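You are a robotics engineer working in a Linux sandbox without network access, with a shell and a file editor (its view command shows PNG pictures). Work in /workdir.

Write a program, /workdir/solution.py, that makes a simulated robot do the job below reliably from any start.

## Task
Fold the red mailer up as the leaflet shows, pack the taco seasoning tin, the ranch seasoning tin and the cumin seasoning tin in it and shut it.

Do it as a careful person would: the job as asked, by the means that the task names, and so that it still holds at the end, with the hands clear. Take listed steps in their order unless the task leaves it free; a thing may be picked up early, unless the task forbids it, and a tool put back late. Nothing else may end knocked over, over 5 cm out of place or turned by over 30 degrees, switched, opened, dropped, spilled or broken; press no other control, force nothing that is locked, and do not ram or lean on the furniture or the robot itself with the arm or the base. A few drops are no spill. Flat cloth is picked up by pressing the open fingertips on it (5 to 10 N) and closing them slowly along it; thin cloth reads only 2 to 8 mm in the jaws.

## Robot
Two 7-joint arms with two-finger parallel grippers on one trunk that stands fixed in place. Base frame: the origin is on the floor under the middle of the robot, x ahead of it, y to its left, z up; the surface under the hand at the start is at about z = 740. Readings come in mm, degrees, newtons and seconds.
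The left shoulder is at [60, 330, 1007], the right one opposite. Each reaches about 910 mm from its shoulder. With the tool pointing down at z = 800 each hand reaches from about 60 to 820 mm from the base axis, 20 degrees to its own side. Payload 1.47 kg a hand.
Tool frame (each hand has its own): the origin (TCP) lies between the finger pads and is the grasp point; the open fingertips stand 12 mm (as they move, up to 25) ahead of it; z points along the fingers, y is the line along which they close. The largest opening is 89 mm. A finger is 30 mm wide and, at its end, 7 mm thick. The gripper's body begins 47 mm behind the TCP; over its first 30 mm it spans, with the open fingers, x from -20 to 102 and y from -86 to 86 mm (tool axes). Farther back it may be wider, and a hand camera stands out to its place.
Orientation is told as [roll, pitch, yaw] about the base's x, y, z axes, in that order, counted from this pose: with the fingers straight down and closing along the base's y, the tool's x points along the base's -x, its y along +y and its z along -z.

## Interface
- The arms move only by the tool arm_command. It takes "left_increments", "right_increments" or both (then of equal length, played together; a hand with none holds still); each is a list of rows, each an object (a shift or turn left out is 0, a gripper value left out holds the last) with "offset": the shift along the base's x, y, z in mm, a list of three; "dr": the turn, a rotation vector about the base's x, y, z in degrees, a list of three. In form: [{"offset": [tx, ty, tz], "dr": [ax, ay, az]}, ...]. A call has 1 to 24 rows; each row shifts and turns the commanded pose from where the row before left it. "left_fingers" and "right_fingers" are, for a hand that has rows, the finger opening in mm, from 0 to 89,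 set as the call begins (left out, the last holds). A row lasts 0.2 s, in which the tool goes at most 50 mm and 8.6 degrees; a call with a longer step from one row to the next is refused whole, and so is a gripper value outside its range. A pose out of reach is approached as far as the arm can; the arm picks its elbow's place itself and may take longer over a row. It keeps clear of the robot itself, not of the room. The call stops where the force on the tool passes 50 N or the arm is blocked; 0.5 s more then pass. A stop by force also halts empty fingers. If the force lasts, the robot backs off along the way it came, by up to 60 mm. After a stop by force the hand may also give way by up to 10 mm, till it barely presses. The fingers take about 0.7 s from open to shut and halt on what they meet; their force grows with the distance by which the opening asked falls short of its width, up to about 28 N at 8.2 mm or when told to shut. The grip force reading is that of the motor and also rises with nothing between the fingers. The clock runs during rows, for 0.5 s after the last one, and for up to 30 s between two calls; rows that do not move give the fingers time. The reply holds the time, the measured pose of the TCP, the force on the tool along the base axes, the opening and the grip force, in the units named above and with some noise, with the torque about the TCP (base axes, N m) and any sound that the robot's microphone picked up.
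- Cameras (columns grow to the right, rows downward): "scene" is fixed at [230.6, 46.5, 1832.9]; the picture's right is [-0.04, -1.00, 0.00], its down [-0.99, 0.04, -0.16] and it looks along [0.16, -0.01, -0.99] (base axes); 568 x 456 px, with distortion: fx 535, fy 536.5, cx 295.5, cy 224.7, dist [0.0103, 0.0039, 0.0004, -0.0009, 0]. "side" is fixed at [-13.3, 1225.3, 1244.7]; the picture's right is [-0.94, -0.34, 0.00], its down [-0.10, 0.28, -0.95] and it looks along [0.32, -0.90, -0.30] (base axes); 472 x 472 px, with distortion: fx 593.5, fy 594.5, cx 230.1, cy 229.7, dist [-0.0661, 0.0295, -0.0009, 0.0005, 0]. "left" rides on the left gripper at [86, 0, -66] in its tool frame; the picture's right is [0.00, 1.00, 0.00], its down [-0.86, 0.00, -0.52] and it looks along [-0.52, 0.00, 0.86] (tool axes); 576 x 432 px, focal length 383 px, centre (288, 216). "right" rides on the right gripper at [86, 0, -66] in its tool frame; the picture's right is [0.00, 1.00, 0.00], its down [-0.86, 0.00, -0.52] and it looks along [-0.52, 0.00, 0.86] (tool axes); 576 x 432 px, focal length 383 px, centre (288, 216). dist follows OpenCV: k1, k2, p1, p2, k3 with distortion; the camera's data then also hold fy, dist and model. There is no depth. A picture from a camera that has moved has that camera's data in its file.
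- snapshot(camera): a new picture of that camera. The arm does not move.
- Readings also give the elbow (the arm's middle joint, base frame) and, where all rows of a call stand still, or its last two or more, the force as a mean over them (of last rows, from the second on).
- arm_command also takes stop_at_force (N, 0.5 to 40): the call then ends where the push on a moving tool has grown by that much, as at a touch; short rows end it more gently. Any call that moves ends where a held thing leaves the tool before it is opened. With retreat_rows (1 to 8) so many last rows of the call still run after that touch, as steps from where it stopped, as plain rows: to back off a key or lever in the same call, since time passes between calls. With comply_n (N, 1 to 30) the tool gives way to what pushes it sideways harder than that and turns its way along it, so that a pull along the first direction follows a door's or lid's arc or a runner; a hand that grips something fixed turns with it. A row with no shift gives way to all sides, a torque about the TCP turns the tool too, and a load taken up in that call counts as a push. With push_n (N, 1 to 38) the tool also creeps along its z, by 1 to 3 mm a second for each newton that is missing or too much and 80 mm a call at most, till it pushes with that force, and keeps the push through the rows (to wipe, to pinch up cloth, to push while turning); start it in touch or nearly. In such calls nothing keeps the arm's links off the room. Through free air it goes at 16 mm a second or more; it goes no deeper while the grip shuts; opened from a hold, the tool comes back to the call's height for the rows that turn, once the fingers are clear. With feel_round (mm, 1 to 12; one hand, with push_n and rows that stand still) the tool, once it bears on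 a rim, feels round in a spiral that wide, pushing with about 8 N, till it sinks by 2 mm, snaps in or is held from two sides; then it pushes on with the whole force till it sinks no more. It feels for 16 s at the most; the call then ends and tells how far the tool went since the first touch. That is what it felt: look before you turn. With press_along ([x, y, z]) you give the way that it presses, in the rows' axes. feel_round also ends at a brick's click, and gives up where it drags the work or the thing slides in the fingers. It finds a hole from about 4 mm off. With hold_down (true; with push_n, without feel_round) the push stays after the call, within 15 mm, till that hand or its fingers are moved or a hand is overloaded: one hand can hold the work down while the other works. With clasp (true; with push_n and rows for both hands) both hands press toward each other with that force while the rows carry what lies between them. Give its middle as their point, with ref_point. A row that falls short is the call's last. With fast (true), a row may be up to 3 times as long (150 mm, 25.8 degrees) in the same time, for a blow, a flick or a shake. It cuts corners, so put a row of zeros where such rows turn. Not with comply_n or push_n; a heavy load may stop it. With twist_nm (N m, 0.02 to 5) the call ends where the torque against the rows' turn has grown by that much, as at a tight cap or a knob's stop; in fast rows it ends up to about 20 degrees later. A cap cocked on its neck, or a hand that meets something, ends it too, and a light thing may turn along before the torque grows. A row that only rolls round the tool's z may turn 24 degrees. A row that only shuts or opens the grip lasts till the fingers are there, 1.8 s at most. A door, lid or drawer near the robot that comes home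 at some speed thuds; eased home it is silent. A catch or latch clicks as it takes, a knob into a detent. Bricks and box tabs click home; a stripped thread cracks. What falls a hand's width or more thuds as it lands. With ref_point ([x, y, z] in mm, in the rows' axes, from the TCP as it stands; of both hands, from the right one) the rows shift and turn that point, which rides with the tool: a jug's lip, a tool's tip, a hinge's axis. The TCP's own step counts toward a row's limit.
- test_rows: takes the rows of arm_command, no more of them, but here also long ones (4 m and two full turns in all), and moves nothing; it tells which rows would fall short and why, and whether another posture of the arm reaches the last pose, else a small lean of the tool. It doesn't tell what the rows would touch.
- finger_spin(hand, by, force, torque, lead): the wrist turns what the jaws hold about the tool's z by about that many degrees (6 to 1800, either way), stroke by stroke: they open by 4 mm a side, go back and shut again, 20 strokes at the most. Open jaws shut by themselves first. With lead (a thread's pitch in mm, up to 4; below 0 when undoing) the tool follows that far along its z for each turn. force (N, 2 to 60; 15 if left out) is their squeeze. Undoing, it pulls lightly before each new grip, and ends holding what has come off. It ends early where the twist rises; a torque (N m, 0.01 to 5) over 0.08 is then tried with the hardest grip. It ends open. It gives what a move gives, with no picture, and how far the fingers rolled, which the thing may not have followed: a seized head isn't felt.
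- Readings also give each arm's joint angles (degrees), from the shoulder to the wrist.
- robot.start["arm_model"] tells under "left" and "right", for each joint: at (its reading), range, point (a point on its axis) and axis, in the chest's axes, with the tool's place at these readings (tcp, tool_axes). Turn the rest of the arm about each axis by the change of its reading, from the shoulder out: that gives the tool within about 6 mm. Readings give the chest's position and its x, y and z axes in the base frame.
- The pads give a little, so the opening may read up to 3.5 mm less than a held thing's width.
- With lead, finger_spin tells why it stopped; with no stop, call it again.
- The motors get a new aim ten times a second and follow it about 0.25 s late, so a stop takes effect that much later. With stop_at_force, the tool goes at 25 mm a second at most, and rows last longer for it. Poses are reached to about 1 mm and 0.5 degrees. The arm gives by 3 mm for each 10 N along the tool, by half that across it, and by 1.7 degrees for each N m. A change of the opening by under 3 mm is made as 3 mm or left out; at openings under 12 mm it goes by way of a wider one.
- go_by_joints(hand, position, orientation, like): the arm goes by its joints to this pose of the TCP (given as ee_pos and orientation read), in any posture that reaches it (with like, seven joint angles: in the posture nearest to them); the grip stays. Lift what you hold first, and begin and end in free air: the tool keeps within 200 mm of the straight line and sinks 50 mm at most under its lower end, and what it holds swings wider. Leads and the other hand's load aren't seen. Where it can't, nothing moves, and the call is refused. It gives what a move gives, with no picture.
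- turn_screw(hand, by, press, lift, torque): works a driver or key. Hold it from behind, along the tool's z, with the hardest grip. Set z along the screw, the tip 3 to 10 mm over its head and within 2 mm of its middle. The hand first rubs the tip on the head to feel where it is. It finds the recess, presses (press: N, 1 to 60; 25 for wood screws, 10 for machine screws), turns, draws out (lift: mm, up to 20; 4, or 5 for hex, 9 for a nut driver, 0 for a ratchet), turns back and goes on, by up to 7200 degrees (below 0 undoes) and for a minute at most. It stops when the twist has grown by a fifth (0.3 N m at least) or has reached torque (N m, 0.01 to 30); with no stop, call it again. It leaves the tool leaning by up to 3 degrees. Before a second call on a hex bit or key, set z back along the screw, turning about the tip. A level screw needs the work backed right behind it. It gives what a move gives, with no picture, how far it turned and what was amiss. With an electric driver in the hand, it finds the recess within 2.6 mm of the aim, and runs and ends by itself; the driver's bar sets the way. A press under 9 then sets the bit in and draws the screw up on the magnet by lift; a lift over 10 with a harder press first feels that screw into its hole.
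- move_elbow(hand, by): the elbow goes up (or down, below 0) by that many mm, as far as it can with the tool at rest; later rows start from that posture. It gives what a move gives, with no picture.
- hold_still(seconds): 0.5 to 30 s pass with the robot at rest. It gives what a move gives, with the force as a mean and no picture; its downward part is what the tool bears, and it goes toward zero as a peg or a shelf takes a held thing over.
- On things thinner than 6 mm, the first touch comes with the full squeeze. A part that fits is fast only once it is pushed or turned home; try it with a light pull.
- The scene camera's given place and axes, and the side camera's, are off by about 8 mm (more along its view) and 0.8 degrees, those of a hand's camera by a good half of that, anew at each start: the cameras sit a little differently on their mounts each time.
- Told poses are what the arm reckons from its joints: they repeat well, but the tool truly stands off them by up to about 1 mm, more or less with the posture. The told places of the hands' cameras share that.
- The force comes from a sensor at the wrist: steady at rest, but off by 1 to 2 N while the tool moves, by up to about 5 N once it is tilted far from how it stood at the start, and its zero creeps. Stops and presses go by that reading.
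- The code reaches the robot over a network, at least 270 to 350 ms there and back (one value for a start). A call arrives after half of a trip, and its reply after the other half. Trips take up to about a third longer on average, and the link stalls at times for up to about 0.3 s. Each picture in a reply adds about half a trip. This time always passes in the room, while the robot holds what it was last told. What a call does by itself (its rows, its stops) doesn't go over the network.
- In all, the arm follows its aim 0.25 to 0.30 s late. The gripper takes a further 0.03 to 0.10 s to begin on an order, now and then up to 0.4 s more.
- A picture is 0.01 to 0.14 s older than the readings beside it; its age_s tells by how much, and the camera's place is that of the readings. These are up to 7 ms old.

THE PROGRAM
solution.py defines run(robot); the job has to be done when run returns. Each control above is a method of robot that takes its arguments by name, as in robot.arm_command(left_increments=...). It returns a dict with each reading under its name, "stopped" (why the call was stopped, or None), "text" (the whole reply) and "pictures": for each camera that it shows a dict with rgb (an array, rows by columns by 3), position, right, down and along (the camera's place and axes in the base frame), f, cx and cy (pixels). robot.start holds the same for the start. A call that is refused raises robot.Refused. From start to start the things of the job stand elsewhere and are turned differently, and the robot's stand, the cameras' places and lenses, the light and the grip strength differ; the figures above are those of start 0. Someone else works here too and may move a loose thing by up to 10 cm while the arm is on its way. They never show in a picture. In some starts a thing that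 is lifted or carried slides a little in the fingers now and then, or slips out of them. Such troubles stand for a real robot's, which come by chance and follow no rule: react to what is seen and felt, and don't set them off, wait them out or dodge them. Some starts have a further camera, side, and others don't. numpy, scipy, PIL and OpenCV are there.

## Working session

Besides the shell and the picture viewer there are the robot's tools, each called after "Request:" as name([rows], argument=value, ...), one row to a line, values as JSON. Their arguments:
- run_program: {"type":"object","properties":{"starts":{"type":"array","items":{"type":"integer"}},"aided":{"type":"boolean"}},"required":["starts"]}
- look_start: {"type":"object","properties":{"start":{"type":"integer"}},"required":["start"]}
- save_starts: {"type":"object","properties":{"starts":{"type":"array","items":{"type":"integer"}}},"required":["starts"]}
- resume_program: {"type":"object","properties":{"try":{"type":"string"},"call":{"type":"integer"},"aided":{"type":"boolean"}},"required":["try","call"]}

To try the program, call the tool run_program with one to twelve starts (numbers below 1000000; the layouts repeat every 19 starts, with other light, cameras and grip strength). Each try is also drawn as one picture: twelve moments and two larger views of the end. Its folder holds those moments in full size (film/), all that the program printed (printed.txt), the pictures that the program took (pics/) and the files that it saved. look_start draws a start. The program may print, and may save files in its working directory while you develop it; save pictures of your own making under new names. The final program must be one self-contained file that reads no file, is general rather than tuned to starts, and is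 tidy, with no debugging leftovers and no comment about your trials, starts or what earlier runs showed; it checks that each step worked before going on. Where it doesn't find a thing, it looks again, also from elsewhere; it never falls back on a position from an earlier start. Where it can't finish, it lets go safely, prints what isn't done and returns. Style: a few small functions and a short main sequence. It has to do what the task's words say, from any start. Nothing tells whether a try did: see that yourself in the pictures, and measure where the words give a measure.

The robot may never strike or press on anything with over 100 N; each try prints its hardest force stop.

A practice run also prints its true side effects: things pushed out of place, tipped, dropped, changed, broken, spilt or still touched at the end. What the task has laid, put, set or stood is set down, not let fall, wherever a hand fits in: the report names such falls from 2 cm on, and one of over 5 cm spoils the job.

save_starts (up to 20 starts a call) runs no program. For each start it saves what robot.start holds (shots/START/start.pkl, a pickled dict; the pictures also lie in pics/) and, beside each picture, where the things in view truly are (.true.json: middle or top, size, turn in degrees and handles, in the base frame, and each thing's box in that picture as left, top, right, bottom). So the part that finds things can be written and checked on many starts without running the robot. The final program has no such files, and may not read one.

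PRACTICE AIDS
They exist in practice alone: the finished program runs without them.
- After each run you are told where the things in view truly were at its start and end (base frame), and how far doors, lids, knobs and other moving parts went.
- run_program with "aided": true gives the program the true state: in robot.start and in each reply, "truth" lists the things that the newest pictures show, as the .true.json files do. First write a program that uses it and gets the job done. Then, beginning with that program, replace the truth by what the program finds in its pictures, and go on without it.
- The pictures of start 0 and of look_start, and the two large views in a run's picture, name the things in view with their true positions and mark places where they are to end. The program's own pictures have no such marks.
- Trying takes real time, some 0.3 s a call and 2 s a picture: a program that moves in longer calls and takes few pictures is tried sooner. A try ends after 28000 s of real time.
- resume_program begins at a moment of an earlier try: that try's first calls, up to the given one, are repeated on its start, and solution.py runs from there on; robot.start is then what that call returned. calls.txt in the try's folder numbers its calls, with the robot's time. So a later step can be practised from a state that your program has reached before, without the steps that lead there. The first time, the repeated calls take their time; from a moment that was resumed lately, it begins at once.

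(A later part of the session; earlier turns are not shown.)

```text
truly, parts that move: red mailer right outer wall turns from 90 (shut) to 0 (open) degrees: 0 at the start, -0.2 to 91.1 on the way, 89.6 at the end; red mailer right wall top turns from 90 (shut) to 0 (open) degrees: 0 at the start, 0 to 98.1 on the way, 83.9 at the end; red mailer right inner wall turns from 90 (shut) to 0 (open) degrees: 0 at the start, -0.1 to 108.2 on the way, 95.4 at the end; red mailer right back ear turns from 90 (shut) to 0 (open) degrees: 0 at the start, -7.2 to 160.1 on the way, 89.6 at the end; red mailer right front ear turns from 90 (shut) to 0 (open) degrees: -0 at the start, -0 to 172 on the way, 89.5 at the end; red mailer back wall turns from 90 (shut) to 0 (open) degrees: -0 at the start, -0 to 139.4 on the way, 90.7 at the end; red mailer front wall turns from 90 (shut) to 0 (open) degrees: 0 at the start, 0 to 120.5 on the way, 89.3 at the end; red mailer left inner wall turns from 90 (shut) to 0 (open) degrees: 0 at the start, 0 to 109.3 on the way, 97.6 at the end
topped in row 5 (right hand): the force on the tool passed its limit at 58 N (the readings are from after the stop); the commanded pose is now the measured one
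shut_lid: stopped in row 5 (right hand): the force on the tool passed its limit at 58 N (the readings are from after the stop); the commanded pose is now the measured one
   TEXT 382 left hand out of reach, approached as far as the arm can: row 1
386   look (327.9,-9.8,268.0) by (2.8,-64.5,-4.1) len (146,927) err(-0.1,-2.1,-0.0)
386 771s == shut_lid False R(318.8,64.0,259.9)F(0.0,0.0,0.0) L(-341.0,39.5,260.1)F(0.0,0.0,0.0) Lbe=90 Lw=89 Lo=90 Lt=82 Rbe=90 Rfe=90 Ri=96 Rw=90 Ro=90 Rt=84 T=60 box(0,2)/0
   TEXT 388 left hand out of reach, approached as far as the arm can: row 1
390 782s press L(-96.3,-25.0,68.2)F(0.4,-0.6,16.2) B=91 F=90 Lbe=90 Lfe=90 Li=98 Lw=89 Lo=90 Lt=82 Lid=-14 Rt=84 T=60 box(0,2)/0
393 792s lid R(24.3,-8.9,105.5)F(0.3,-0.8,5.4) L(-96.5,-24.9,68.2)F(0.1,-0.8,16.2) F=90 Lbe=90 Lfe=90 Li=98 Lw=92 Lo=90 Lt=82 Lid=44 Rw=90 Rt=84 T=104 box(0,2)/0
394 794s lid R(24.5,-18.0,79.0)F(0.7,-0.7,5.8) L(-96.6,-24.9,68.2)F(-0.3,-0.6,16.2) F=89 Lbe=90 Lfe=90 Li=98 Lw=95 Lo=90 Lt=82 Lid=65 Rw=90 Rt=84 T=104 box(0,2)/0
   TEXT 396 stopped in row 8 (right hand): the held thing left the tool; the commanded pose is now the measured one
397 800s taken R(25.1,-18.5,76.3)F(-0.1,0.2,-0.4) L(-56.9,-24.4,101.2)F(0.3,0.7,1.5) F=89 Lfe=90 Li=98 Lw=89 Lo=90 Lt=82 Lid=72 Ri=95 Rw=90 Rt=84 T=102 box(0,3)/0
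398 804s clear R(200.0,-20.6,170.1)F(0.0,0.0,0.0) L(-55.9,-25.4,100.7)F(-0.0,0.1,2.0) B=91 F=89 Lbe=90 Lfe=90 Li=98 Lw=89 Lo=90 Lt=82 Lid=72 Rt=84 T=102 box(0,2)/0
399 806s down R(199.7,-20.5,170.1)F(0.1,0.0,0.0) L(-56.3,-25.3,76.0)F(0.0,-0.3,1.8) B=91 F=89 Lbe=90 Lfe=90 Li=98 Lw=89 Lo=90 Lt=82 Lid=85 Rt=84 T=94 box(0,2)/0
401 810s press L(-57.1,-25.5,64.8)F(-0.7,-1.6,14.4) B=91 F=89 Lbe=90 Lfe=90 Li=98 Lw=89 Lo=90 Lt=82 Lid=91 Rt=84 T=88 box(0,2)/0
   TEXT 405 left hand out of reach, approached as far as the arm can: row 1
408   look (327.7,-10.8,268.1) by (1.3,-0.2,0.1) len (805,474,805) lid=88/None tuck=90/None err(0.9,-2.3,0.1)
408 823s == shut_lid True R(198.4,-20.7,170.1)F(-0.0,0.1,0.3) L(-221.4,-18.4,170.1)F(0.0,0.0,0.0) Lfe=90 Li=98 Lw=89 Lo=90 Lt=82 Rbe=90 Rfe=90 Ri=95 Rw=90 Ro=90 Rt=84 box(-1,2)/-0
The mailer is folded, packed and shut.
415 833s end L(-342.3,41.0,259.9)F(-0.5,-0.1,0.0) R(317.7,62.8,259.7)F(0.0,0.0,0.0) Lbe=90 Li=98 Lw=89 Lo=90 Lt=82 Rbe=90 Rfe=90 Ri=95 Rw=90 Ro=90 Rt=84 box(-1,2)/-0

start 18: the program ran to its end; ended at 868 s after 444 calls; force stops 2, the hardest at 50 N; side effects: none; picture: runs/050_start18/film.png
truly, at the start (base frame, mm): red mailer middle [329.0, -117.0, 741.0], turned -73.0 degrees; taco seasoning tin middle [413.0, 299.0, 757.0], turned 150.0 degrees; red mailer inside top [332.0, -116.0, 743.0], turned -73.0 degrees; ranch seasoning tin middle [422.0, 157.0, 757.0], turned -14.0 degrees; cumin seasoning tin middle [464.0, -384.0, 757.0], turned -131.0 degrees; red mailer right back ear middle [453.0, -213.0, 741.0], turned to 0.0 degrees (shut 90.0, open 0.0); red mailer right wall top middle [378.0, -280.0, 741.0], turned to 0.0 degrees (shut 90.0, open 0.0); red mailer right inner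 wall middle [388.0, -313.0, 741.0], turned to 0.0 degrees (shut 90.0, open 0.0); red mailer right outer wall middle [368.0, -247.0, 741.0], turned to 0.0 degrees (shut 90.0, open 0.0); red mailer right lid wing middle [540.0, -174.0, 741.0], turned to 0.0 degrees (shut 90.0, open 0.0); red mailer right front ear middle [278.0, -266.0, 741.0], turned to -0.0 degrees (shut 90.0, open 0.0); red mailer back wall middle [418.0, -90.0, 741.0], turned to -0.0 degrees (shut 90.0, open 0.0); red mailer left lid wing middle [472.0, 47.0, 741.0], turned to 0.0 degrees (shut 90.0, open 0.0); red mailer lid middle [505.0, -64.0, 741.0], turned to -0.0 degrees (shut 90.0, open 0.0); red mailer front wall middle [240.0, -144.0, 741.0], turned to 0.0 degrees (shut 90.0, open 0.0); red mailer tuck flap middle [589.0, -38.0, 741.0], turned to -0.0 degrees (shut 90.0, open 0.0)
truly, at the end (base frame, mm): red mailer middle [343.0, -1.0, 741.0], turned -89.0 degrees; taco seasoning tin middle [369.0, 35.0, 760.0], turned 103.0 degrees; red mailer inside top [347.0, -1.0, 743.0], turned -89.0 degrees; ranch seasoning tin middle [371.0, -38.0, 760.0], turned -32.0 degrees; cumin seasoning tin middle [313.0, -3.0, 760.0], turned -76.0 degrees; red mailer right wall top middle [346.0, -101.0, 805.0], turned to 81.9 degrees (shut 90.0, open 0.0); red mailer left wall top middle [341.0, 99.0, 805.0], turned to 84.1 degrees (shut 90.0, open 0.0); red mailer right outer wall middle [346.0, -105.0, 773.0], turned to 89.6 degrees (shut 90.0, open 0.0); red mailer right back ear middle [379.0, -100.0, 771.0], turned to 89.6 degrees (shut 90.0, open 0.0); red mailer right inner wall middle [346.0, -98.0, 774.0], turned to 97.4 degrees (shut 90.0, open 0.0); red mailer right lid wing middle [346.0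, -93.0, 779.0], turned to 91.2 degrees (shut 90.0, open 0.0); red mailer right front ear middle [311.0, -102.0, 772.0], turned to 89.5 degrees (shut 90.0, open 0.0); red mailer left outer wall middle [341.0, 102.0, 773.0], turned to 89.6 degrees (shut 90.0, open 0.0); red mailer left back ear middle [375.0, 100.0, 771.0], turned to 89.6 degrees (shut 90.0, open 0.0); red mailer left inner wall middle [341.0, 95.0, 774.0], turned to 95.2 degrees (shut 90.0, open 0.0); red mailer left lid wing middle [342.0, 90.0, 779.0], turned to 92.8 degrees (shut 90.0, open 0.0)
truly, parts that move: red mailer right back ear turns from 90 (shut) to 0 (open) degrees: 0 at the start, -6.8 to 159.4 on the way, 89.6 at the end; red mailer right wall top turns from 90 (shut) to 0 (open) degrees: 0 at the start, 0 to 98.1 on the way, 81.9 at the end; red mailer right inner wall turns from 90 (shut) to 0 (open) degrees: 0 at the start, 0 to 108.4 on the way, 97.4 at the end; red mailer right outer wall turns from 90 (shut) to 0 (open) degrees: 0 at the start, -0.1 to 91.1 on the way, 89.6 at the end; red mailer right lid wing turns from 90 (shut) to 0 (open) degrees: 0 at the start, -1.3 to 167.8 on the way, 91.2 at the end; red mailer right front ear turns from 90 (shut) to 0 (open) degrees: -0 at the start, -0 to 166.8 on the way, 89.5 at the end; red mailer back wall turns from 90 (shut) to 0 (open) degrees: -0 at the start, -0 to 139.3 on the way, 90.7 at the end; red mailer left lid wing turns from 90 (shut) to 0 (open) degrees: 0 at the start, 0 to 171 on the way, 92.8 at the end
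id=-5 Rw=91 Rt=81 T=4 box(-1,-5)/-0
408   look (339.1,-1.3,271.0) by (0.5,-2.7,-0.1) len (1570,1442) left wing=94/92.8 err(0.3,0.1,0.0)
408 792s == fold_wing True L(-220.7,-17.2,150.3)F(0.0,0.0,0.0) R(19.6,66.3,194.3)F(0.2,-0.2,0.2) B=91 Lbe=90 Lfe=90 Li=96 Lw=93 Lo=90 Lt=84 Lid=-4 Rw=91 Rt=81 T=3
   TEXT 410 left hand out of reach, approached as far as the arm can: row 1
412 803s press L(-95.4,-24.7,67.8)F(-0.0,-2.0,17.3) B=91 F=90 Lbe=90 Lfe=90 Li=96 Lw=93 Lo=90 Lt=84 Lid=-4 Rw=91 T=3
413 806s tuck R(18.5,139.4,156.3)F(0.3,1.2,6.0) L(-96.0,-24.4,68.0)F(-0.2,-0.4,15.4) B=87 F=90 Lbe=90 Lfe=90 Li=95 Lw=93 Lo=90 Lt=84 Lid=-40 Rw=91 T=104
418   look (339.3,-1.1,270.9) by (0.5,-0.2,-0.1) len (996,998) lid=-19/-18.2 tuck=52/53.3 err(0.1,-0.7,-0.1)
418 810s == fold_tuck True R(20.0,64.4,238.2)F(0.0,0.0,0.0) L(-95.9,-24.7,67.9)F(-0.2,-0.5,15.6) B=90 F=90 Lbe=90 Lfe=90 Li=95 Lw=93 Lo=90 Lt=84 Lid=-18 Rw=91 T=53
422 826s lid R(24.0,-10.5,104.1)F(-2.4,-2.3,3.1) L(-96.0,-24.7,67.9)F(-0.4,-0.3,15.5) F=90 Lbe=90 Lfe=90 Li=95 Lw=93 Lo=90 Lt=84 Lid=45 Rw=91 Rt=82 T=108
423 828s lid R(24.0,-18.4,78.0)F(-1.2,0.4,2.7) L(-96.0,-24.7,67.9)F(-0.4,-0.2,15.3) F=90 Lbe=90 Lfe=90 Li=95 Lw=98 Lo=90 Lt=84 Lid=64 Rw=91 Rt=82 T=108
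   TEXT 425 stopped in row 7 (right hand): the held thing left the tool; the commanded pose is now the measured one
426 833s taken R(24.6,-18.2,75.8)F(-2.1,0.2,-1.5) L(-56.5,-24.9,100.5)F(0.2,0.4,0.5) F=89 Lfe=90 Li=95 Lw=93 Lo=90 Lt=84 Lid=72 Ri=97 Rw=91 Rt=82 T=102 box(0,4)/0
427 838s clear R(199.9,-20.5,170.0)F(0.0,0.0,0.0) L(-56.5,-24.5,100.7)F(-0.1,0.1,-0.1) B=91 F=89 Lbe=90 Lfe=90 Li=95 Lw=93 Lo=90 Lt=84 Lid=73 Rt=82 T=101 box(0,4)/0
428 840s down R(199.6,-20.5,170.1)F(0.1,-0.0,0.0) L(-57.1,-24.8,75.7)F(0.0,0.0,1.1) B=91 F=89 Lbe=90 Lfe=90 Li=95 Lw=93 Lo=90 Lt=84 Lid=85 Rt=82 T=94 box(0,4)/0
430 843s press L(-58.0,-25.4,64.6)F(-0.9,-1.6,14.5) B=91 F=89 Lbe=90 Lfe=90 Li=95 Lw=93 Lo=90 Lt=84 Lid=91 Rt=82 T=88 box(0,4)/0
   TEXT 434 left hand out of reach, approached as far as the arm can: row 1
437   look (343.5,-1.3,271.1) by (0.3,4.2,0.2) len (1243,831,1243) lid=89/None tuck=90/None err(0.3,0.5,0.1)
437 856s == shut_lid True R(199.1,-25.5,170.1)F(0.1,0.2,0.0) L(-220.9,-23.5,169.8)F(0.0,0.0,0.0) Lfe=90 Li=95 Lw=93 Lo=90 Lt=84 Rbe=90 Rfe=90 Ri=97 Rw=91 Ro=90 Rt=82
The mailer is folded, packed and shut.
444 866s end L(-330.1,42.8,259.2)F(-0.3,0.1,0.0) R(329.7,29.5,259.6)F(0.0,0.0,0.0) Lbe=90 Li=95 Lw=93 Lo=90 Lt=84 Rbe=90 Rfe=90 Ri=97 Rw=91 Ro=90 Rt=82
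```

```bash
cd /workdir && ls runs | tail -20 && wc -l *.py | tail -30 && cat mk.sh
```

```text
047_start2
047_start3
047_start5
047_start6
047_start7
047_start8
048_start0
049_start0
050_start0
050_start10
050_start11
050_start12
050_start14
050_start15
050_start18
050_start3
050_start4
050_start6
050_start8
050_start9
    27 e.py
     6 ex.py
    67 eyes.py
    52 fake.py
   213 fold.py
    33 kin.py
   224 lib.py
   101 lid.py
    63 main.py
   128 moves.py
   212 prep.py
   247 see.py
   141 sides.py
  1517 solution.py
   474 steps.py
   203 steps_v26.py
   291 steps_v36.py
    15 t1.py
    12 t10.py
    14 t2.py
    13 t3.py
    14 t4.py
    28 t5.py
    34 t6.py
    26 t7.py
    23 t8.py
    17 t9.py
    28 tools.py
    23 vt.py
  4633 total
#!/bin/bash
# mk.sh [extra files]: debug build.  mk.sh final: tidy build
cd /workdir; P="core.py see.py eyes.py moves.py prep.py fold.py sides.py lid.py main.py"
if [ "$1" = final ]; then cat $P | grep -vE '^\s*(log|tracked|found|surveyed|ended)\(' | sed 's/except bot.robot.Refused as why:$/except bot.robot.Refused:/' > solution.py
else cat $P dbg.py "$@" > solution.py; fi
python3 -m py_compile solution.py && wc -l solution.py
```

```bash
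cd /workdir && cut -c1-220 runs/050_start14/printed.txt | head -150
```

```text
16 21s survey (384.6,9.8,272.4) err(0.2,-0.4,0.4) edge 281.0 s(1.0,7.0,6.4,-0.2,-0.6,0.5) l(-2.3,-5.3,-0.6,0.4,0.1,-0.4) r(0.3,4.4,5.0,-0.0,-0.3,0.1) (-14,-32,11,138,6,73,84) (-15,-32,12,138,6,73,84)
16   tin taco (710,197) 0.86 err(0.8,-0.3)
16   tin ranch (582,234) 0.89 err(-0.2,-0.3)
16   tin cumin (635,-229) 0.87 err(0.5,-1.2)
19   tin taco (708,197) 0.94 err(-0.8,-0.0)
22 41s tin 45.9 L(-173.2,330.9,17.0)F(0.2,0.2,0.0)
25 47s tin down 45.9 L(-415.9,97.5,17.8)F(-0.1,-0.4,0.9)
28   tin taco (465,430) 0.95 err(-0.6,-0.3)
30   tin ranch (581,235) 0.92 err(-0.7,1.5)
33 60s tin 46.5 L(-216.9,205.5,16.8)F(-0.2,0.2,-0.3)
36 66s tin down 46.5 L(-412.4,192.2,17.5)F(-0.1,0.1,0.0)
39   tin ranch (560,431) 0.91 err(-0.4,0.8)
45   look (384.8,10.0,272.3) by (-0.2,0.2,-0.1) len (1746,1746) err(0.0,-0.2,0.3)
48 87s press L(-129.3,27.6,4.2)F(-0.2,-0.9,6.4) R(131.3,22.2,3.5)F(1.1,0.1,6.3)
53   look (444.4,0.1,270.3) by (12.2,59.1,-2.0) len (91,2019) err(-0.1,-0.6,0.3)
60 113s press L(-0.7,98.0,2.4)F(-0.2,-2.1,25.4)
63   look (444.0,-0.7,270.6) by (0.8,-0.4,0.3) len (1741,1741) err(0.7,-1.0,0.6)
66 121s push R(26.1,-139.8,-1.0)F(-0.1,-5.2,2.2) L(-1.1,98.4,2.6)F(0.9,1.7,23.5)
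67 122s push R(26.1,-139.8,-1.0)F(0.4,-9.4,4.6) L(-1.1,98.4,2.6)F(0.9,1.9,23.4)
69 131s lifted R(26.9,-3.4,158.4)F(-0.6,-1.2,0.0) L(-1.2,99.6,2.7)F(1.1,4.0,22.3) B=71 F=5 Lo=2 Ro=2 box(-1,3)/0 tilt71
73   look (443.4,-0.4,270.7) by (-0.1,-0.3,0.1) len (1845,1781) base=29/27 back=28/27.2 err(0.2,-1.9,-0.3)
73 134s == crease_back True R(27.4,-154.7,104.0)F(0.0,0.0,0.0) L(-0.8,98.7,2.6)F(0.2,1.8,23.6) B=27 F=1 Lo=3 Ro=3 box(-0,2)/0 tilt27
   TEXT 75 right hand out of reach, approached as far as the arm can: row 1
81 153s press L(17.0,12.1,3.8)F(-1.2,-0.6,22.9) B=26 F=31 box(-0,2)/0
82 157s front R(68.0,-46.5,42.6)F(-0.2,-2.7,1.6) L(17.3,12.5,3.8)F(-0.7,0.1,22.3) B=26 F=119 box(1,3)/0
   TEXT 85 right hand out of reach, approached as far as the arm can: row 1
89   look (446.1,-1.6,271.6) by (0.9,2.2,0.9) len (1246,1114) base=-0/0 front=62/61.3 err(0.6,0.1,0.6)
89 166s == fold_front True R(280.5,92.6,129.6)F(0.0,0.0,0.0) L(16.3,9.6,3.8)F(-1.3,-0.8,23.0) B=26 F=61
   TEXT 92 right hand out of reach, approached as far as the arm can: row 1
96 188s press L(-210.1,-0.5,3.3)F(0.4,-1.6,21.1) B=26 F=61
99   look (445.4,-1.3,271.4) by (-0.4,-0.8,-0.2) len (1852,1852) err(0.3,-0.6,0.4)
103 213s back max R(69.7,21.9,39.4)F(0.8,2.2,6.1) L(-209.8,-0.6,3.0)F(0.8,-3.0,23.2) B=140 Lbe=-8 Rbe=-8
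   TEXT 106 right hand out of reach, approached as far as the arm can: row 1
109   look (444.8,-1.3,271.1) by (0.2,-0.6,-0.3) len (1634,1074) back=71/70.3 err(0.3,-0.3,0.1)
109 222s == fold_back True R(228.6,132.3,190.2)F(0.0,0.0,0.0) L(-209.9,-1.0,3.0)F(0.5,-2.8,23.2) B=70 F=61 T=1
111 230s shut 3.1 R(70.5,-61.8,25.9)F(0.3,0.6,0.6) L(-209.9,-0.9,2.9)F(0.6,-2.7,22.8) F=90
   TEXT 112 stopped in row 4 (left hand): the held thing left the tool; the commanded pose is now the measured one
116   look (444.3,-2.5,270.8) by (0.3,-0.5,-0.3) len (1116) err(0.5,0.2,-0.2)
116 232s == grip_front True R(70.5,-60.9,25.7)F(-0.6,0.2,0.3) L(-211.3,-1.3,52.9)F(0.0,0.0,0.0) F=90
118 242s ear L(-88.4,6.2,14.6)F(-0.0,-0.8,0.6) R(70.7,-60.5,25.7)F(-0.7,1.3,0.5) B=81 F=90 Lbe=115
121 252s ear L(-68.6,-38.8,12.9)F(-0.1,1.2,-0.4) R(70.6,-61.3,25.6)F(-0.3,-1.6,1.2) B=71 F=90 Lbe=62 Lfe=162
122 254s == fold_ears True L(-150.9,-10.2,29.8)F(0.0,0.0,0.0) R(70.6,-60.8,25.6)F(-0.4,0.8,1.3) F=90 Lbe=62 Lfe=89
   TEXT 126 left hand out of reach, approached as far as the arm can: row 1
127 269s shut 3.1 L(-100.2,5.4,29.4)F(-0.3,-0.2,0.3) R(70.6,-60.7,25.7)F(-0.1,0.6,1.3) B=71 F=90 Lbe=90 Lfe=90
129 272s pulled 3.1 L(-98.9,3.9,15.9)F(-1.7,-3.6,25.1) R(70.6,-61.5,25.6)F(-0.5,2.4,0.2) B=84 F=92 Lbe=91 Lfe=91
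130 274s pulled 3.1 L(-98.9,3.8,11.5)F(-2.4,-4.5,24.3) R(70.7,-61.5,25.6)F(-0.3,2.7,0.2) B=88 F=92 Lbe=91 Lfe=91
131 275s pulled 3.1 L(-98.8,3.4,7.2)F(-1.6,-5.9,26.9) R(70.7,-61.6,25.6)F(-0.7,2.8,-0.6) B=92 F=92 Lbe=91 Lfe=91
132 276s pulled 3.1 L(-98.9,3.7,6.2)F(-2.6,-7.2,31.9) R(70.7,-61.6,25.6)F(-0.9,3.2,-0.5) B=92 F=92 Lbe=91 Lfe=91
133 278s settle L(-101.2,1.1,6.0)F(0.8,2.6,9.5) R(70.5,-62.3,25.8)F(-0.9,0.3,0.1) B=92 F=92 Lbe=90 Lfe=90
134 279s settle L(-100.8,1.1,5.8)F(-0.3,0.4,13.2) R(70.5,-62.2,25.8)F(-0.7,-0.2,1.0) B=92 F=92 Lbe=90 Lfe=90
   TEXT 137 right hand out of reach, approached as far as the arm can: row 1
140   look (442.9,-1.5,270.8) by (-1.0,-1.4,0.0) len (1243) err(-0.5,-0.1,-0.2)
140 285s == pull_ears_down True L(-99.8,2.5,5.5)F(-0.6,-1.9,14.7) R(215.6,-48.9,115.0)F(0.0,0.0,0.0) B=92 F=92 Lbe=90 Lfe=90
   TEXT 142 right hand out of reach, approached as far as the arm can: row 1
144 298s ear R(65.9,41.5,11.6)F(0.4,-2.1,-1.0) L(-99.9,4.2,5.2)F(-0.3,2.4,12.2) B=92 F=92 Lbe=90 Lfe=89 Lo=1 Rbe=154 box(1,7)/3 tilt1 rsw-94/1251
147 308s ear R(67.8,-37.2,12.7)F(-0.4,-0.1,0.0) L(-102.2,4.0,5.1)F(-3.6,1.6,13.4) F=92 Lbe=90 Lfe=90 Rbe=91 Rfe=167 box(-1,3)/1
148 310s == fold_ears True R(149.9,-9.1,30.4)F(0.0,0.0,0.0) L(-101.9,3.9,5.1)F(-3.3,2.4,12.8) Lbe=90 Lfe=90 Rbe=91 Rfe=97 Rw=-1 box(-1,2)/1
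   TEXT 151 right hand out of reach, approached as far as the arm can: row 1
156   look (445.4,-0.9,271.6) by (0.2,1.2,0.8) len (1252,1252) lid=-10/-14.8 err(-0.0,0.4,-0.4)
156 328s == lean_lid True R(50.0,-2.7,100.8)F(0.0,0.0,0.0) L(-100.0,2.7,5.0)F(-1.4,0.3,13.1) B=92 F=92 Lbe=90 Lfe=90 Lid=-15 Rbe=86 Rfe=95 Rw=-1
   TEXT 158 right hand out of reach, approached as far as the arm can: row 1
160 337s press R(17.9,-0.3,4.2)F(0.7,-0.7,24.0) B=92 F=92 Lbe=90 Lfe=90 Rbe=86 Rfe=95
161 338s settle L(-100.5,2.3,4.8)F(0.5,4.3,2.3) R(17.9,-0.3,4.2)F(0.5,-0.8,23.9) B=92 F=92 Lbe=90 Lfe=90 Rbe=86 Rfe=92
162 340s settle L(-100.7,2.3,4.9)F(0.7,2.1,1.9) R(17.9,-0.3,4.2)F(0.6,-1.0,24.2) B=92 F=92 Lbe=90 Lfe=89 Rbe=86 Rfe=92
163 341s eased R(17.9,-0.4,4.2)F(0.8,-1.3,24.5) L(-101.3,1.6,7.1)F(2.0,4.2,0.1) B=90 F=90 Lbe=89 Lfe=89 Rbe=86 Rfe=92
168   look (444.0,-0.6,271.2) by (1.1,-0.3,-0.5) len (1215) err(0.7,1.0,0.2)
171 357s shut 3.1 R(98.5,1.6,4.7)F(0.2,-0.0,5.9) L(-101.0,2.1,7.4)F(-0.3,0.1,0.7) B=90 Lbe=90 Lfe=90 Rbe=89 Rfe=89
172 358s settle R(98.3,1.7,4.4)F(4.5,-7.1,23.2) L(-101.1,2.0,7.3)F(-0.2,1.3,0.3) B=90 Lbe=90 Lfe=90 Rbe=89 Rfe=89
173 360s settle R(98.3,1.7,4.4)F(0.0,1.7,14.4) L(-101.1,2.0,7.2)F(-0.1,0.6,0.3) B=90 Lbe=90 Lfe=90 Rbe=89 Rfe=89
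174 361s settle R(98.3,1.7,4.4)F(0.8,-3.2,22.7) L(-101.1,2.0,7.3)F(-0.2,0.9,0.3) B=90 Lbe=90 Lfe=90 Rbe=89 Rfe=89
177   look (444.0,-0.7,271.2) by (0.1,0.0,0.0) len (1069) front=84/None back=89/89.8 err(0.8,1.0,0.2)
   TEXT 183 right hand out of reach, approached as far as the arm can: row 1
187   look (443.1,-0.4,271.1) by (-0.3,-0.9,-0.1) len (2780,2780,2780) front=63/None back=79/None err(0.4,0.1,0.1)
190   look (443.1,-0.4,271.1) by (-0.0,-0.0,-0.0) len (2782,2782) err(0.4,0.1,0.1)
190 384s == stand_walls False R(328.9,-69.1,259.7)F(0.1,-0.1,0.0) L(-329.8,-57.9,259.2)F(0.0,0.2,-0.3) Lbe=62 Lfe=89 Rfe=89 Rw=-1
192 393s shut 2.8 R(68.9,-59.0,29.5)F(1.4,0.8,6.2) L(-329.8,-58.0,259.3)F(-0.3,0.1,-0.1) B=75 F=89 Lbe=62 Lfe=89 Lid=-14 Rbe=86 Rfe=89 Rw=-1 box(2,5)/-0
196   look (446.3,-1.5,270.6) by (1.4,3.6,-0.4) len (1896) err(0.5,-0.7,-0.4)
196 395s == grip_front True R(68.0,-62.1,29.5)F(-1.0,1.1,4.9) L(-330.5,-63.6,310.3)F(0.0,0.0,0.0) B=75 F=89 Lbe=62 Lfe=89 Lid=-14 Rbe=86 Rfe=89 Rw=-1
198 406s ear L(-87.9,6.2,14.4)F(-0.4,2.0,0.4) R(67.9,-63.1,29.4)F(-0.2,-0.3,5.8) B=74 F=89 Lbe=117 Lfe=101 Rbe=86 Rfe=89
201 416s ear L(-68.6,-38.3,12.0)F(-0.1,1.0,-0.6) R(68.0,-62.9,29.3)F(-1.0,-0.1,5.7) B=64 F=89 Lbe=66 Lfe=161 Rbe=86 Rfe=89
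202 418s == fold_ears True L(-150.6,-9.8,29.8)F(0.0,0.0,0.0) R(67.9,-62.9,29.3)F(1.3,-0.4,7.0) F=89 Lbe=66 Lfe=93 Rbe=86 Rfe=89
   TEXT 206 left hand out of reach, approached as far as the arm can: row 1
207 433s shut 3.1 L(-101.1,5.7,30.2)F(-0.3,0.2,0.2) R(67.8,-62.8,29.3)F(-1.1,0.3,5.7) B=64 F=89 Lbe=90 Lfe=90 Rbe=86 Rfe=89
209 436s pulled 3.1 L(-99.1,3.5,15.9)F(-1.6,-4.3,24.0) R(67.8,-62.5,29.2)F(-2.1,3.7,3.9) B=78 F=92 Lbe=91 Lfe=91 Rbe=86 Rfe=89
210 438s pulled 3.1 L(-99.0,2.8,11.3)F(-2.3,-4.6,24.1) R(67.8,-62.6,29.2)F(-2.3,3.2,4.8) B=82 F=92 Lbe=91 Lfe=91 Rbe=86 Rfe=89
211 439s pulled 3.1 L(-98.7,2.6,6.8)F(-1.2,-6.0,23.4) R(67.8,-62.7,29.1)F(-2.5,2.8,4.1) B=87 F=92 Lbe=91 Lfe=91 Rbe=86 Rfe=89
212 440s pulled 3.1 L(-99.2,2.5,3.9)F(-2.0,-6.3,26.0) R(67.9,-62.8,29.1)F(-2.6,2.6,4.2) B=90 F=92 Lbe=91 Lfe=91 Rbe=86 Rfe=89
213 441s pulled 3.1 L(-99.2,2.5,3.5)F(-4.0,-9.6,35.5) R(68.0,-62.7,29.1)F(-2.4,3.3,3.3) B=91 F=92 Lbe=91 Lfe=91 Rbe=86 Rfe=89
214 443s settle L(-100.6,0.5,4.5)F(1.9,3.5,9.1) R(67.8,-63.6,29.0)F(-1.3,-0.2,6.0) B=90 F=92 Lbe=90 Lfe=90 Rbe=86 Rfe=89
215 444s settle L(-100.7,0.6,4.0)F(-1.2,-0.5,15.5) R(67.9,-63.5,29.0)F(-1.4,0.9,5.4) B=90 F=92 Lbe=90 Lfe=90 Rbe=86 Rfe=89 box(-0,-2)/0
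220   look (444.5,-1.7,270.4) by (0.1,-1.6,-0.3) len (1747) err(0.7,-0.5,-0.6)
220 448s == pull_ears_down True L(-100.8,1.7,3.6)F(-1.9,-1.2,16.7) R(214.5,-47.2,115.2)F(0.0,0.0,0.0) B=90 F=92 Lbe=90 Lfe=90 Lid=-14
223 460s ear R(66.4,41.9,12.2)F(-0.4,-0.5,-0.2) L(-100.6,2.4,3.5)F(0.4,0.4,14.1) B=90 Lbe=90 Lfe=90 Rbe=164 Rfe=92 Rw=-1 box(-1,3)/1
226 470s ear R(68.9,-39.0,12.8)F(0.3,0.7,-0.3) L(-100.5,2.3,3.5)F(-0.2,-1.0,17.0) B=90 F=92 Lbe=90 Lfe=90 Rbe=95 Rfe=165 box(-1,2)/1
227 472s == fold_ears True R(150.6,-10.5,30.4)F(0.0,0.0,0.0) L(-100.5,2.3,3.5)F(-0.6,-1.2,16.7) F=92 Lbe=90 Lfe=90 Rbe=95 Rfe=96 box(-1,2)/1
   TEXT 228 stopped in row 24 (right hand): the force on the tool passed its limit at 54 N (the readings are from after the stop); the commanded pose is now the measured one
stand_walls: stopped in row 24 (right hand): the force on the tool passed its limit at 54 N (the readings are from after the stop); the commanded pose is now the measured one
233   look (451.1,15.2,272.6) by (-7.0,4.5,2.2) len (1042) err(-6.2,1.4,0.6) BADPOSE
233 486s == stand_walls False R(341.3,-87.5,260.7)F(0.0,0.0,0.0) L(-93.8,0.9,7.3)F(-0.2,-1.1,4.8) B=84 F=87 Lbe=90 Lfe=90 Lo=4 Rbe=94 Rfe=95 box(6,-1)/-1 tilt3
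235 492s shut 3.1 R(69.9,-61.2,24.7)F(-0.2,-1.6,0.3) L(-94.5,1.6,6.2)F(-0.6,1.8,2.9) B=86 F=89 Lbe=90 Lfe=90 Lo=4 Rbe=94 Rfe=95 Ro=-2 box(5,1)/0 tilt3
239   look (464.5,17.6,269.4) by (1.2,10.8,-3.2) len (302) err(-0.8,12.3,-4.6) BADPOSE
239 494s == grip_front True R(72.6,-68.1,29.6)F(-0.5,-3.2,9.9) L(-95.1,-18.1,50.9)F(0.0,0.0,0.0) B=86 F=89 Lbe=88 Lfe=87 Lo=4 Rbe=94 Rfe=95 Ro=3 box(2,-12)/5 tilt9
   TEXT 240 stopped in row 9 (left hand): the held thing left the tool; the commanded pose is now the measured one
   TEXT 243 left hand out of reach, approached as far as the arm can: row 1
245 515s ear L(-87.1,54.1,17.2)F(-28.9,14.8,7.1) R(92.0,-82.5,16.6)F(27.0,-15.4,-0.7) B=90 F=92 Lbe=124 Lfe=79 Lw=-76 Lo=3 Rbe=94 Rfe=95 Ro=5 box(27,-22)/2 tilt5
248 526s ear L(-83.3,-35.8,9.6)F(-21.7,0.4,0.7) R(88.4,-70.4,21.2)F(22.0,-0.1,-1.0) B=75 F=90 Lbe=71 Lfe=103 Li=1 Lo=-4 Lt=1 Rbe=93 Rfe=95 box(45,6)/-15 tilt4
249 528s == fold_ears True L(-148.9,-13.3,27.4)F(0.0,0.0,0.0) R(74.5,-65.0,27.7)F(-0.3,3.9,0.8) B=73 F=86 Lbe=71 Lfe=93 Lo=3 Rbe=93 Rfe=95 Ro=3 box(29,11)/-15 tilt7
   TEXT 253 left hand out of reach, approached as far as the arm can: row 1
254 543s shut 3.1 L(-97.9,3.8,30.6)F(2.6,-1.5,0.5) R(73.1,-69.7,26.2)F(-3.4,1.0,0.5) B=70 F=83 Lbe=85 Lfe=93 Lw=-41 Lo=-1 Rbe=93 Rfe=95 Ro=2 box(7,-12)/4 tilt6
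256 546s pulled 3.1 L(-96.3,-0.3,10.5)F(2.9,-8.1,14.5) R(73.1,-69.4,25.9)F(-4.7,3.3,-2.5) B=88 F=83 Lbe=86 Lfe=93 Lw=-41 Lo=2 Rbe=93 Rfe=95 box(8,-11)/4 tilt7
257 548s pulled 3.1 L(-96.2,0.2,9.4)F(1.6,-10.5,21.1) R(73.2,-69.2,25.0)F(-5.6,4.5,-4.9) B=88 F=84 Lbe=86 Lfe=93 Lw=-41 Lo=2 Rbe=93 Rfe=95 box(8,-11)/4 tilt6
258 549s settle L(-96.0,-1.0,9.4)F(4.1,0.3,8.3) R(73.5,-70.2,24.5)F(-4.6,2.4,-3.9) B=88 F=84 Lbe=86 Lfe=93 Lw=-41 Lo=1 Rbe=93 Rfe=95 box(9,-12)/4 tilt5
259 550s settle L(-95.8,-1.1,9.1)F(-0.5,-4.6,16.8) R(73.7,-69.9,24.2)F(-4.0,3.9,-4.4) B=88 F=84 Lbe=86 Lfe=93 Lw=-41 Lo=2 Rbe=93 Rfe=95 box(9,-12)/4 tilt5
260 552s settle L(-95.7,-1.4,9.1)F(2.2,0.8,10.5) R(73.8,-70.3,24.1)F(-3.6,3.0,-3.7) B=88 F=84 Lbe=86 Lfe=93 Lw=-41 Lo=2 Rbe=93 Rfe=95 box(9,-12)/4 tilt5
265   look (458.0,7.0,276.0) by (12.0,-5.7,6.6) len (1306) err(1.0,-0.1,-0.0)
265 556s == pull_ears_down True L(-106.5,16.5,6.9)F(1.4,-0.2,7.7) R(199.0,-67.1,114.9)F(0.0,0.0,0.0) B=85 F=62 Lbe=83 Lfe=93 Lw=-41 Rfe=95
268 567s ear R(66.3,42.0,12.3)F(-0.1,0.0,0.6) L(-107.5,15.9,6.3)F(0.6,0.0,6.8) B=86 Lbe=80 Lfe=93 Rbe=157 Rfe=95 box(2,5)/3
271 577s ear R(68.4,-38.1,12.6)F(-0.4,0.1,0.0) L(-107.9,15.8,5.8)F(0.3,0.2,6.3) B=87 F=55 Lbe=86 Lfe=93 Rbe=91 Rfe=138 box(-4,-5)/-2
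272 579s == fold_ears True R(151.1,-9.6,30.0)F(0.0,0.0,0.0) L(-107.9,15.8,5.7)F(0.4,-0.0,6.0) Lbe=86 Lfe=93 Rbe=91 Rfe=96 box(-4,-5)/-2
   TEXT 274 stopped in row 5 (left hand): the force on the tool passed its limit at 50 N (the readings are from after the stop); the commanded pose is now the measured one
stand_walls: stopped in row 5 (left hand): the force on the tool passed its limit at 50 N (the readings are from after the stop); the commanded pose is now the measured one
   TEXT 278 right hand out of reach, approached as far as the arm can: row 1
281   look (456.0,28.4,270.3) by (-7.7,8.2,-5.7) len (64) err(8.3,51.6,19.3) BADPOSE
285   look (454.6,27.4,272.5) by (-6.8,6.7,-3.5) len (59) err(9.7,50.6,21.5) BADPOSE
286 604s == stand_walls False R(342.1,-104.9,260.0)F(0.0,0.0,0.0) L(-106.5,16.5,6.3)F(-0.4,0.0,3.3) B=86 F=55 Lbe=109 Lfe=93 Lw=-42 Lo=4 Rbe=91 Rfe=95 box(-37,-35)/-25 tilt4
The mailer is not folded, packed or shut: stand_walls did not work with the right hand
292 616s end L(-314.4,-35.7,259.4)F(0.0,0.0,0.0) R(342.2,-104.7,260.2)F(-0.4,0.1,-0.3) F=55 Lbe=72 Lfe=93 Lw=-42 Rw=-66 T=1 box(-33,-34)/-26
```

```bash
cd /workdir && cat fold.py
```

```text
# ---------------------------------------------------------------- front and back wall
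# Card springs back by about half of a bend, so each crease is bent well past where it is to stay.

def hold_back_wall(hand):
    hand.free(hand.at((150, 60, 110), 90), hand.at((60, 98, 70), 90), opening=0)
    hand.bot.eyes.expect(hand, base=hand.bot.eyes.angles['back'])
    return hold(hand, (0, 98), 90, 26, 50, lean=16)


def crease_back(hand, newton=9):
    """Hold the back wall down and tip the base up about their crease. It stays bent, with the front in the air."""
    bot, holder = hand.bot, hand.other
    flat = bot.eyes.angles['back'] < 4
    if holder.anchor is not None:
        let_up([holder], 50)
    if flat:
        lay_out(bot)
    hand.free(at_least(hand.aim, 110), hand.at((150, -20, 110), 270), hand.at((60, -146, 110), 270), opening=0)
    if not hold_back_wall(holder):
        return False

    def edge(a):
        (c, s), lean = cs(a), np.interp(a, [22, 60], [0, 28])
        v = HALF_V - 186 * c - np.interp(a, [25, 50], [0, newton / STIFF]) - 14 * np.tan(np.radians(lean))
        return hand.at((26, v, 186 * s - np.interp(a, [0, 25, 55], [0, 3, 14])), 270, (0, -lean), (0, PAD, 0))
    lead = bite(hand, edge(0), hand.box.axes @ Y, newton, holder)
    if lead is None and flat:
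        return False
    lead = hand.box.axes @ Y * 5 if lead is None else lead
    hand.go(*[moved(edge(a), lead) for a in np.r_[steps(0, 10, 1), steps(10, 76, 2.8)]])
    log('lifted', hand, holder)
    hand.free(*map(edge, steps(76, 38, 5.5)), moved(edge(38), hand.box.axes @ Y * -50), mm=20)


def fold_front(hand):
    """With one hand as a ramp under the front wall, press the base flat with the other; then bend the wall over."""
    holder = hand.other

    def ramp(v, z, u=26):
        return hand.at((u, v, z), 270, (0, -32), (0, PAD, 0))

    def over(v, z):
        return holder.at((-16, v, z), 15, (7, 0))

    def behind(a):
        (c, s), r = cs(a), np.interp(a, [35, 75], [WALL, WALL - 12])
        v = -HALF_V - r * c - HINGE * s + np.interp(a, [35, 60], [6, 0])
        z = HINGE + r * s - np.interp(a, [35, 60], [12, 0]) + np.interp(a, [100, 135], [0, 9])
        return ramp(v, z, np.interp(a, [60, 120], [26, 70]))
    if holder.anchor is None and not hold_back_wall(holder):
        return False
    hand.free(ramp(-150, 110), ramp(-140, 24), ramp(-107, 24), opening=0)
    let_up([holder], 50)
    holder.free(over(15, 55), over(15, 44))
    holder.go(over(15, 30), over(10, 10), mm=4)
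    press([holder], 23)
    holder.anchor = holder.tip()
    hand.bot.eyes.expect(hand, base=0)
    hand.go(*map(behind, steps(35, 126, 7)), mm=15, rest=3)
    log('front', hand, holder)
    hand.free(*map(behind, steps(126, 50, 15)), ramp(-125, 60, 70))
    hand.free(hand.at((130, -90, 130), 270))
    hand.free(hand.at((280, 100, 130), 250))


def fold_back(hand):
    """Hold a side flap down, swing the lid up and press the back wall far over the base."""
    holder = hand.other

    def edge(a):
        (c, s), r = cs(a), np.interp(a, [80, 105], [242, 228])
        return hand.at((72, HALF_V + r * c + 9, r * s - np.interp(a, [25, 60, 90, 120], [24, 12, 8, -12])), 0, (40, 0))

    def face(r, a):
        c, s = cs(a)
        return hand.at((70, HALF_V + r * c + HINGE * s, HINGE + r * s - HINGE * c), 0, (0, 18), (0, -6, 0))
    hand.free(hand.at((280, 130, 130), 0), hand.at((260, 200, 110), 0, (40, 0)))
    if holder.anchor is not None:
        let_up([holder], 90)
    if not hold(holder, (210, 0), 0, 24, 90, lean=6, opening=80):
        return False
    hand.free(moved(edge(22), hand.box.axes @ (110, 8, 0)), moved(edge(22), hand.box.axes @ (0, 8, 0)))
    over = [face(170, 122), face(110, 121), face(60, 120)]
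    hand.go(*map(edge, steps(22, 124, 6)), *over, *[face(60, a) for a in steps(120, 143, 5)], mm=28, rest=1)
    hand.bot.wait(10)
    log('back max', hand, holder)
    hand.free(*over[::-1], *map(edge, steps(124, 70, 8)), hand.at((230, 130, 190), 0, (30, 0)), mm=32)


def grip_front(hand):
    """Take the front wall upright between the fingers: that holds the mailer while the other hand is busy."""
    way = (200, -75, 130), (70, -75, 100), (70, -75, 40), (70, -HALF_V, 26)
    hand.free(*[hand.at(point, 0, (10, 0)) for point in way], opening=70)
    if not shut_on_card(hand):
        let_go(hand)
        return False
    hand.anchor = hand.tip()
    hand.bot.eyes.expect(hand, front=90)
    let_up([hand.other], 50)
    look(hand)


# ---------------------------------------------------------------- ears

def sweep_ear(hand, before, way, after):
    """Push an ear round. Each place is u, v, z and the hand's lean outward and backward."""
    before, way, after = ([hand.at(place[:3], 0, place[3:]) for place in part] for part in (before, way, after))
    hand.free(*before, way[0], opening=0)
    hand.go(*way[1:], mm=13, rest=8)
    log('ear', hand, hand.other)
    hand.free(*way[-2:3:-1], *after, mm=25)


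def fold_ears(hand):
    """Turn both ears of this side in. How far the back one can go depends on how upright its wall stands."""
    upright = hand.bot.eyes.angles['back'] > 85
    behind = 90 if upright else 112
    back = [(163, behind, 24, 36, 0), (161, 66, 22, 36, 0), (153, 44, 20, 36, 0), (136, 25, 18, 32, 0), (112, 13, 16, 20, 0)]
    if upright:
        back += [(96, 10, 14, 8, -3), (80, 12, 13, 0, -6), (68, 24, 12, 0, -12), (66, 42, 12, 0, -20)]
    else:
        back += [(98, 8, 14, 8, 0), (88, 6, 14, 0, 0)]
    sweep_ear(hand, [(215, 20, 60, 20, 0), (220, behind, 34, 36, 0)], back, [(150, -5, 30, 15, 0)])
    front = [(142, -92, 20, 0, 0), (142, -62, 18, 0, 0), (136, -40, 16, 0, 0), (118, -28, 14, 0, 0),
             (100, -24, 14, 0, 6), (84, -27, 13, 0, 12), (68, -38.5, 12, 0, 18)]
    sweep_ear(hand, [(185, -40, 40, 0, 0), (185, -92, 24, 0, 0)], front, [(150, -10, 30, 0, 0)])
    hand.bot.eyes.expect(hand, front_ear=90, back_ear=90 if upright else 65)


def pull_ears_down(hand):
    """Pinch the tips of both ears and draw them down to the floor, which pulls both walls upright."""
    def at(u, v, z, az=270):
        return hand.at((u, v, z), az, (0, -4))
    hand.free(at(270, -20, 70, 0), at(270, -20, 90, 180), at(170, -10, 105, 245), at(100, 5, 105), opening=0)
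    hand.free(at(100, 5, 30), opening=76)
    if not shut_on_card(hand):
        let_go(hand)
        return False
    hand.go(moved(at(100, 3, 8), bearing(hand, 20) * [1, 1, 0]), mm=4, rest=1)
    for _ in range(6):
        height = hand.tip()[2]
        hand.go(raised(hand.aim, -4), rest=1)
        log('pulled %.1f' % hand.width(), hand, hand.other)
        if height - hand.tip()[2] < 1.6 or hand.load()[2] > 36:
            break
    settle(hand, 14)
    hand.bot.eyes.expect(hand, front=92, back=92, back_ear=90)
    let_go(hand.other)
    hand.other.free(hand.other.at((215, -50, 115), 0, (10, 0)))
    look(hand)


def lean_lid(hand):
    """Bend the lid back a little, so that its wings keep clear of the side flaps."""
    def at(u, v, z):
        return hand.at((u, v, z), 270, (0, -25))
    hand.free(at_least(hand.aim, 100), hand.at((190, -40, 120), 0), hand.at((190, -40, 120), 180), at(120, 0, 150), at(45, 25, 168), opening=0)
    hand.go(at(45, 55, 166), at(45, 80, 158), at(45, 103, 147), mm=15, rest=2)
    hand.free(at(45, 75, 159), at(45, 25, 165), hand.at((50, 0, 100), 270))
    return bool(look(hand, lid=-12) < -4)


def square_walls(hand):
    """Drawn right down, the ears pull the walls in under the side wall's top. Hold the floor down while the other
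    hand eases them up by a little, then take over with a pinch on the ears of this side, fingertips on the floor."""
    holder = hand.other
    travel(hand, hand.at((18, 0, 9), 270), 90, 0)
    press([hand], 26)
    settle(holder, 2)
    height = holder.tip()[2] + 2.5
    for _ in range(5):
        if height - holder.tip()[2] < .3:
            break
        holder.go(raised(holder.aim, height - holder.tip()[2] + max(0, holder.load()[2] + 3.5) / STIFF), mm=2, rest=1)
        log('eased', hand, holder)
    holder.go(raised(holder.aim, (holder.load()[2] - 3) / STIFF), mm=3, rest=1)
    let_up([hand], 80)
    hand.bot.eyes.expect(hand, front=89.5, back=89.5)
    look(hand)
    hand.free(*[hand.at((100, 0, z), 270) for z in (82, 30, 7)], opening=44)
    hand.go(hand.at((100, 0, 1.5), 270), opening=20, mm=2, rest=2)
    if not shut_on_card(hand):
        return False
    settle(hand, 20)
    return bool((look(hand, front=89.5, back=89.5) > 85).all())


def stand_walls(hand):
    """Turn the ears in and stand the front and back wall up. The hand then holds them so by the ears on its side."""
    other, eyes = hand.other, hand.bot.eyes
    insist(grip_front, hand)
    insist(fold_ears, other)
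    insist(pull_ears_down, other)
    insist(fold_ears, hand)
    if eyes.angles['lid'] > -6:
        insist(lean_lid, hand)
    if not square_walls(hand):
        let_go(other)
        back_off(hand)
        look(hand, front=62, back=72)
        return False


def finish_ear(hand):
    """Let the ears go and bend the back one right over, so that it stays inside the side wall's crease."""
    way = [hand.at((u, v, z), 270, (0, -lean)) for u, v, z, lean in
           ((100, 6, 16, 3), (85, 11, 16, 4), (68, 9, 15, 5), (54, 16, 14, 9), (43, 25, 13, 14), (41, 31.5, 12, 17), (72, 9, 85, 4))]
    hand.free(hand.here(), *([] if hand.gripping else [raised(way[0], 80)]), way[0], opening=30, rest=2)
    hand.go(*way[1:6], mm=12, rest=8)
    log('ear', hand, hand.other)
    hand.free(*way[4:1:-1], way[6], mm=25)
```

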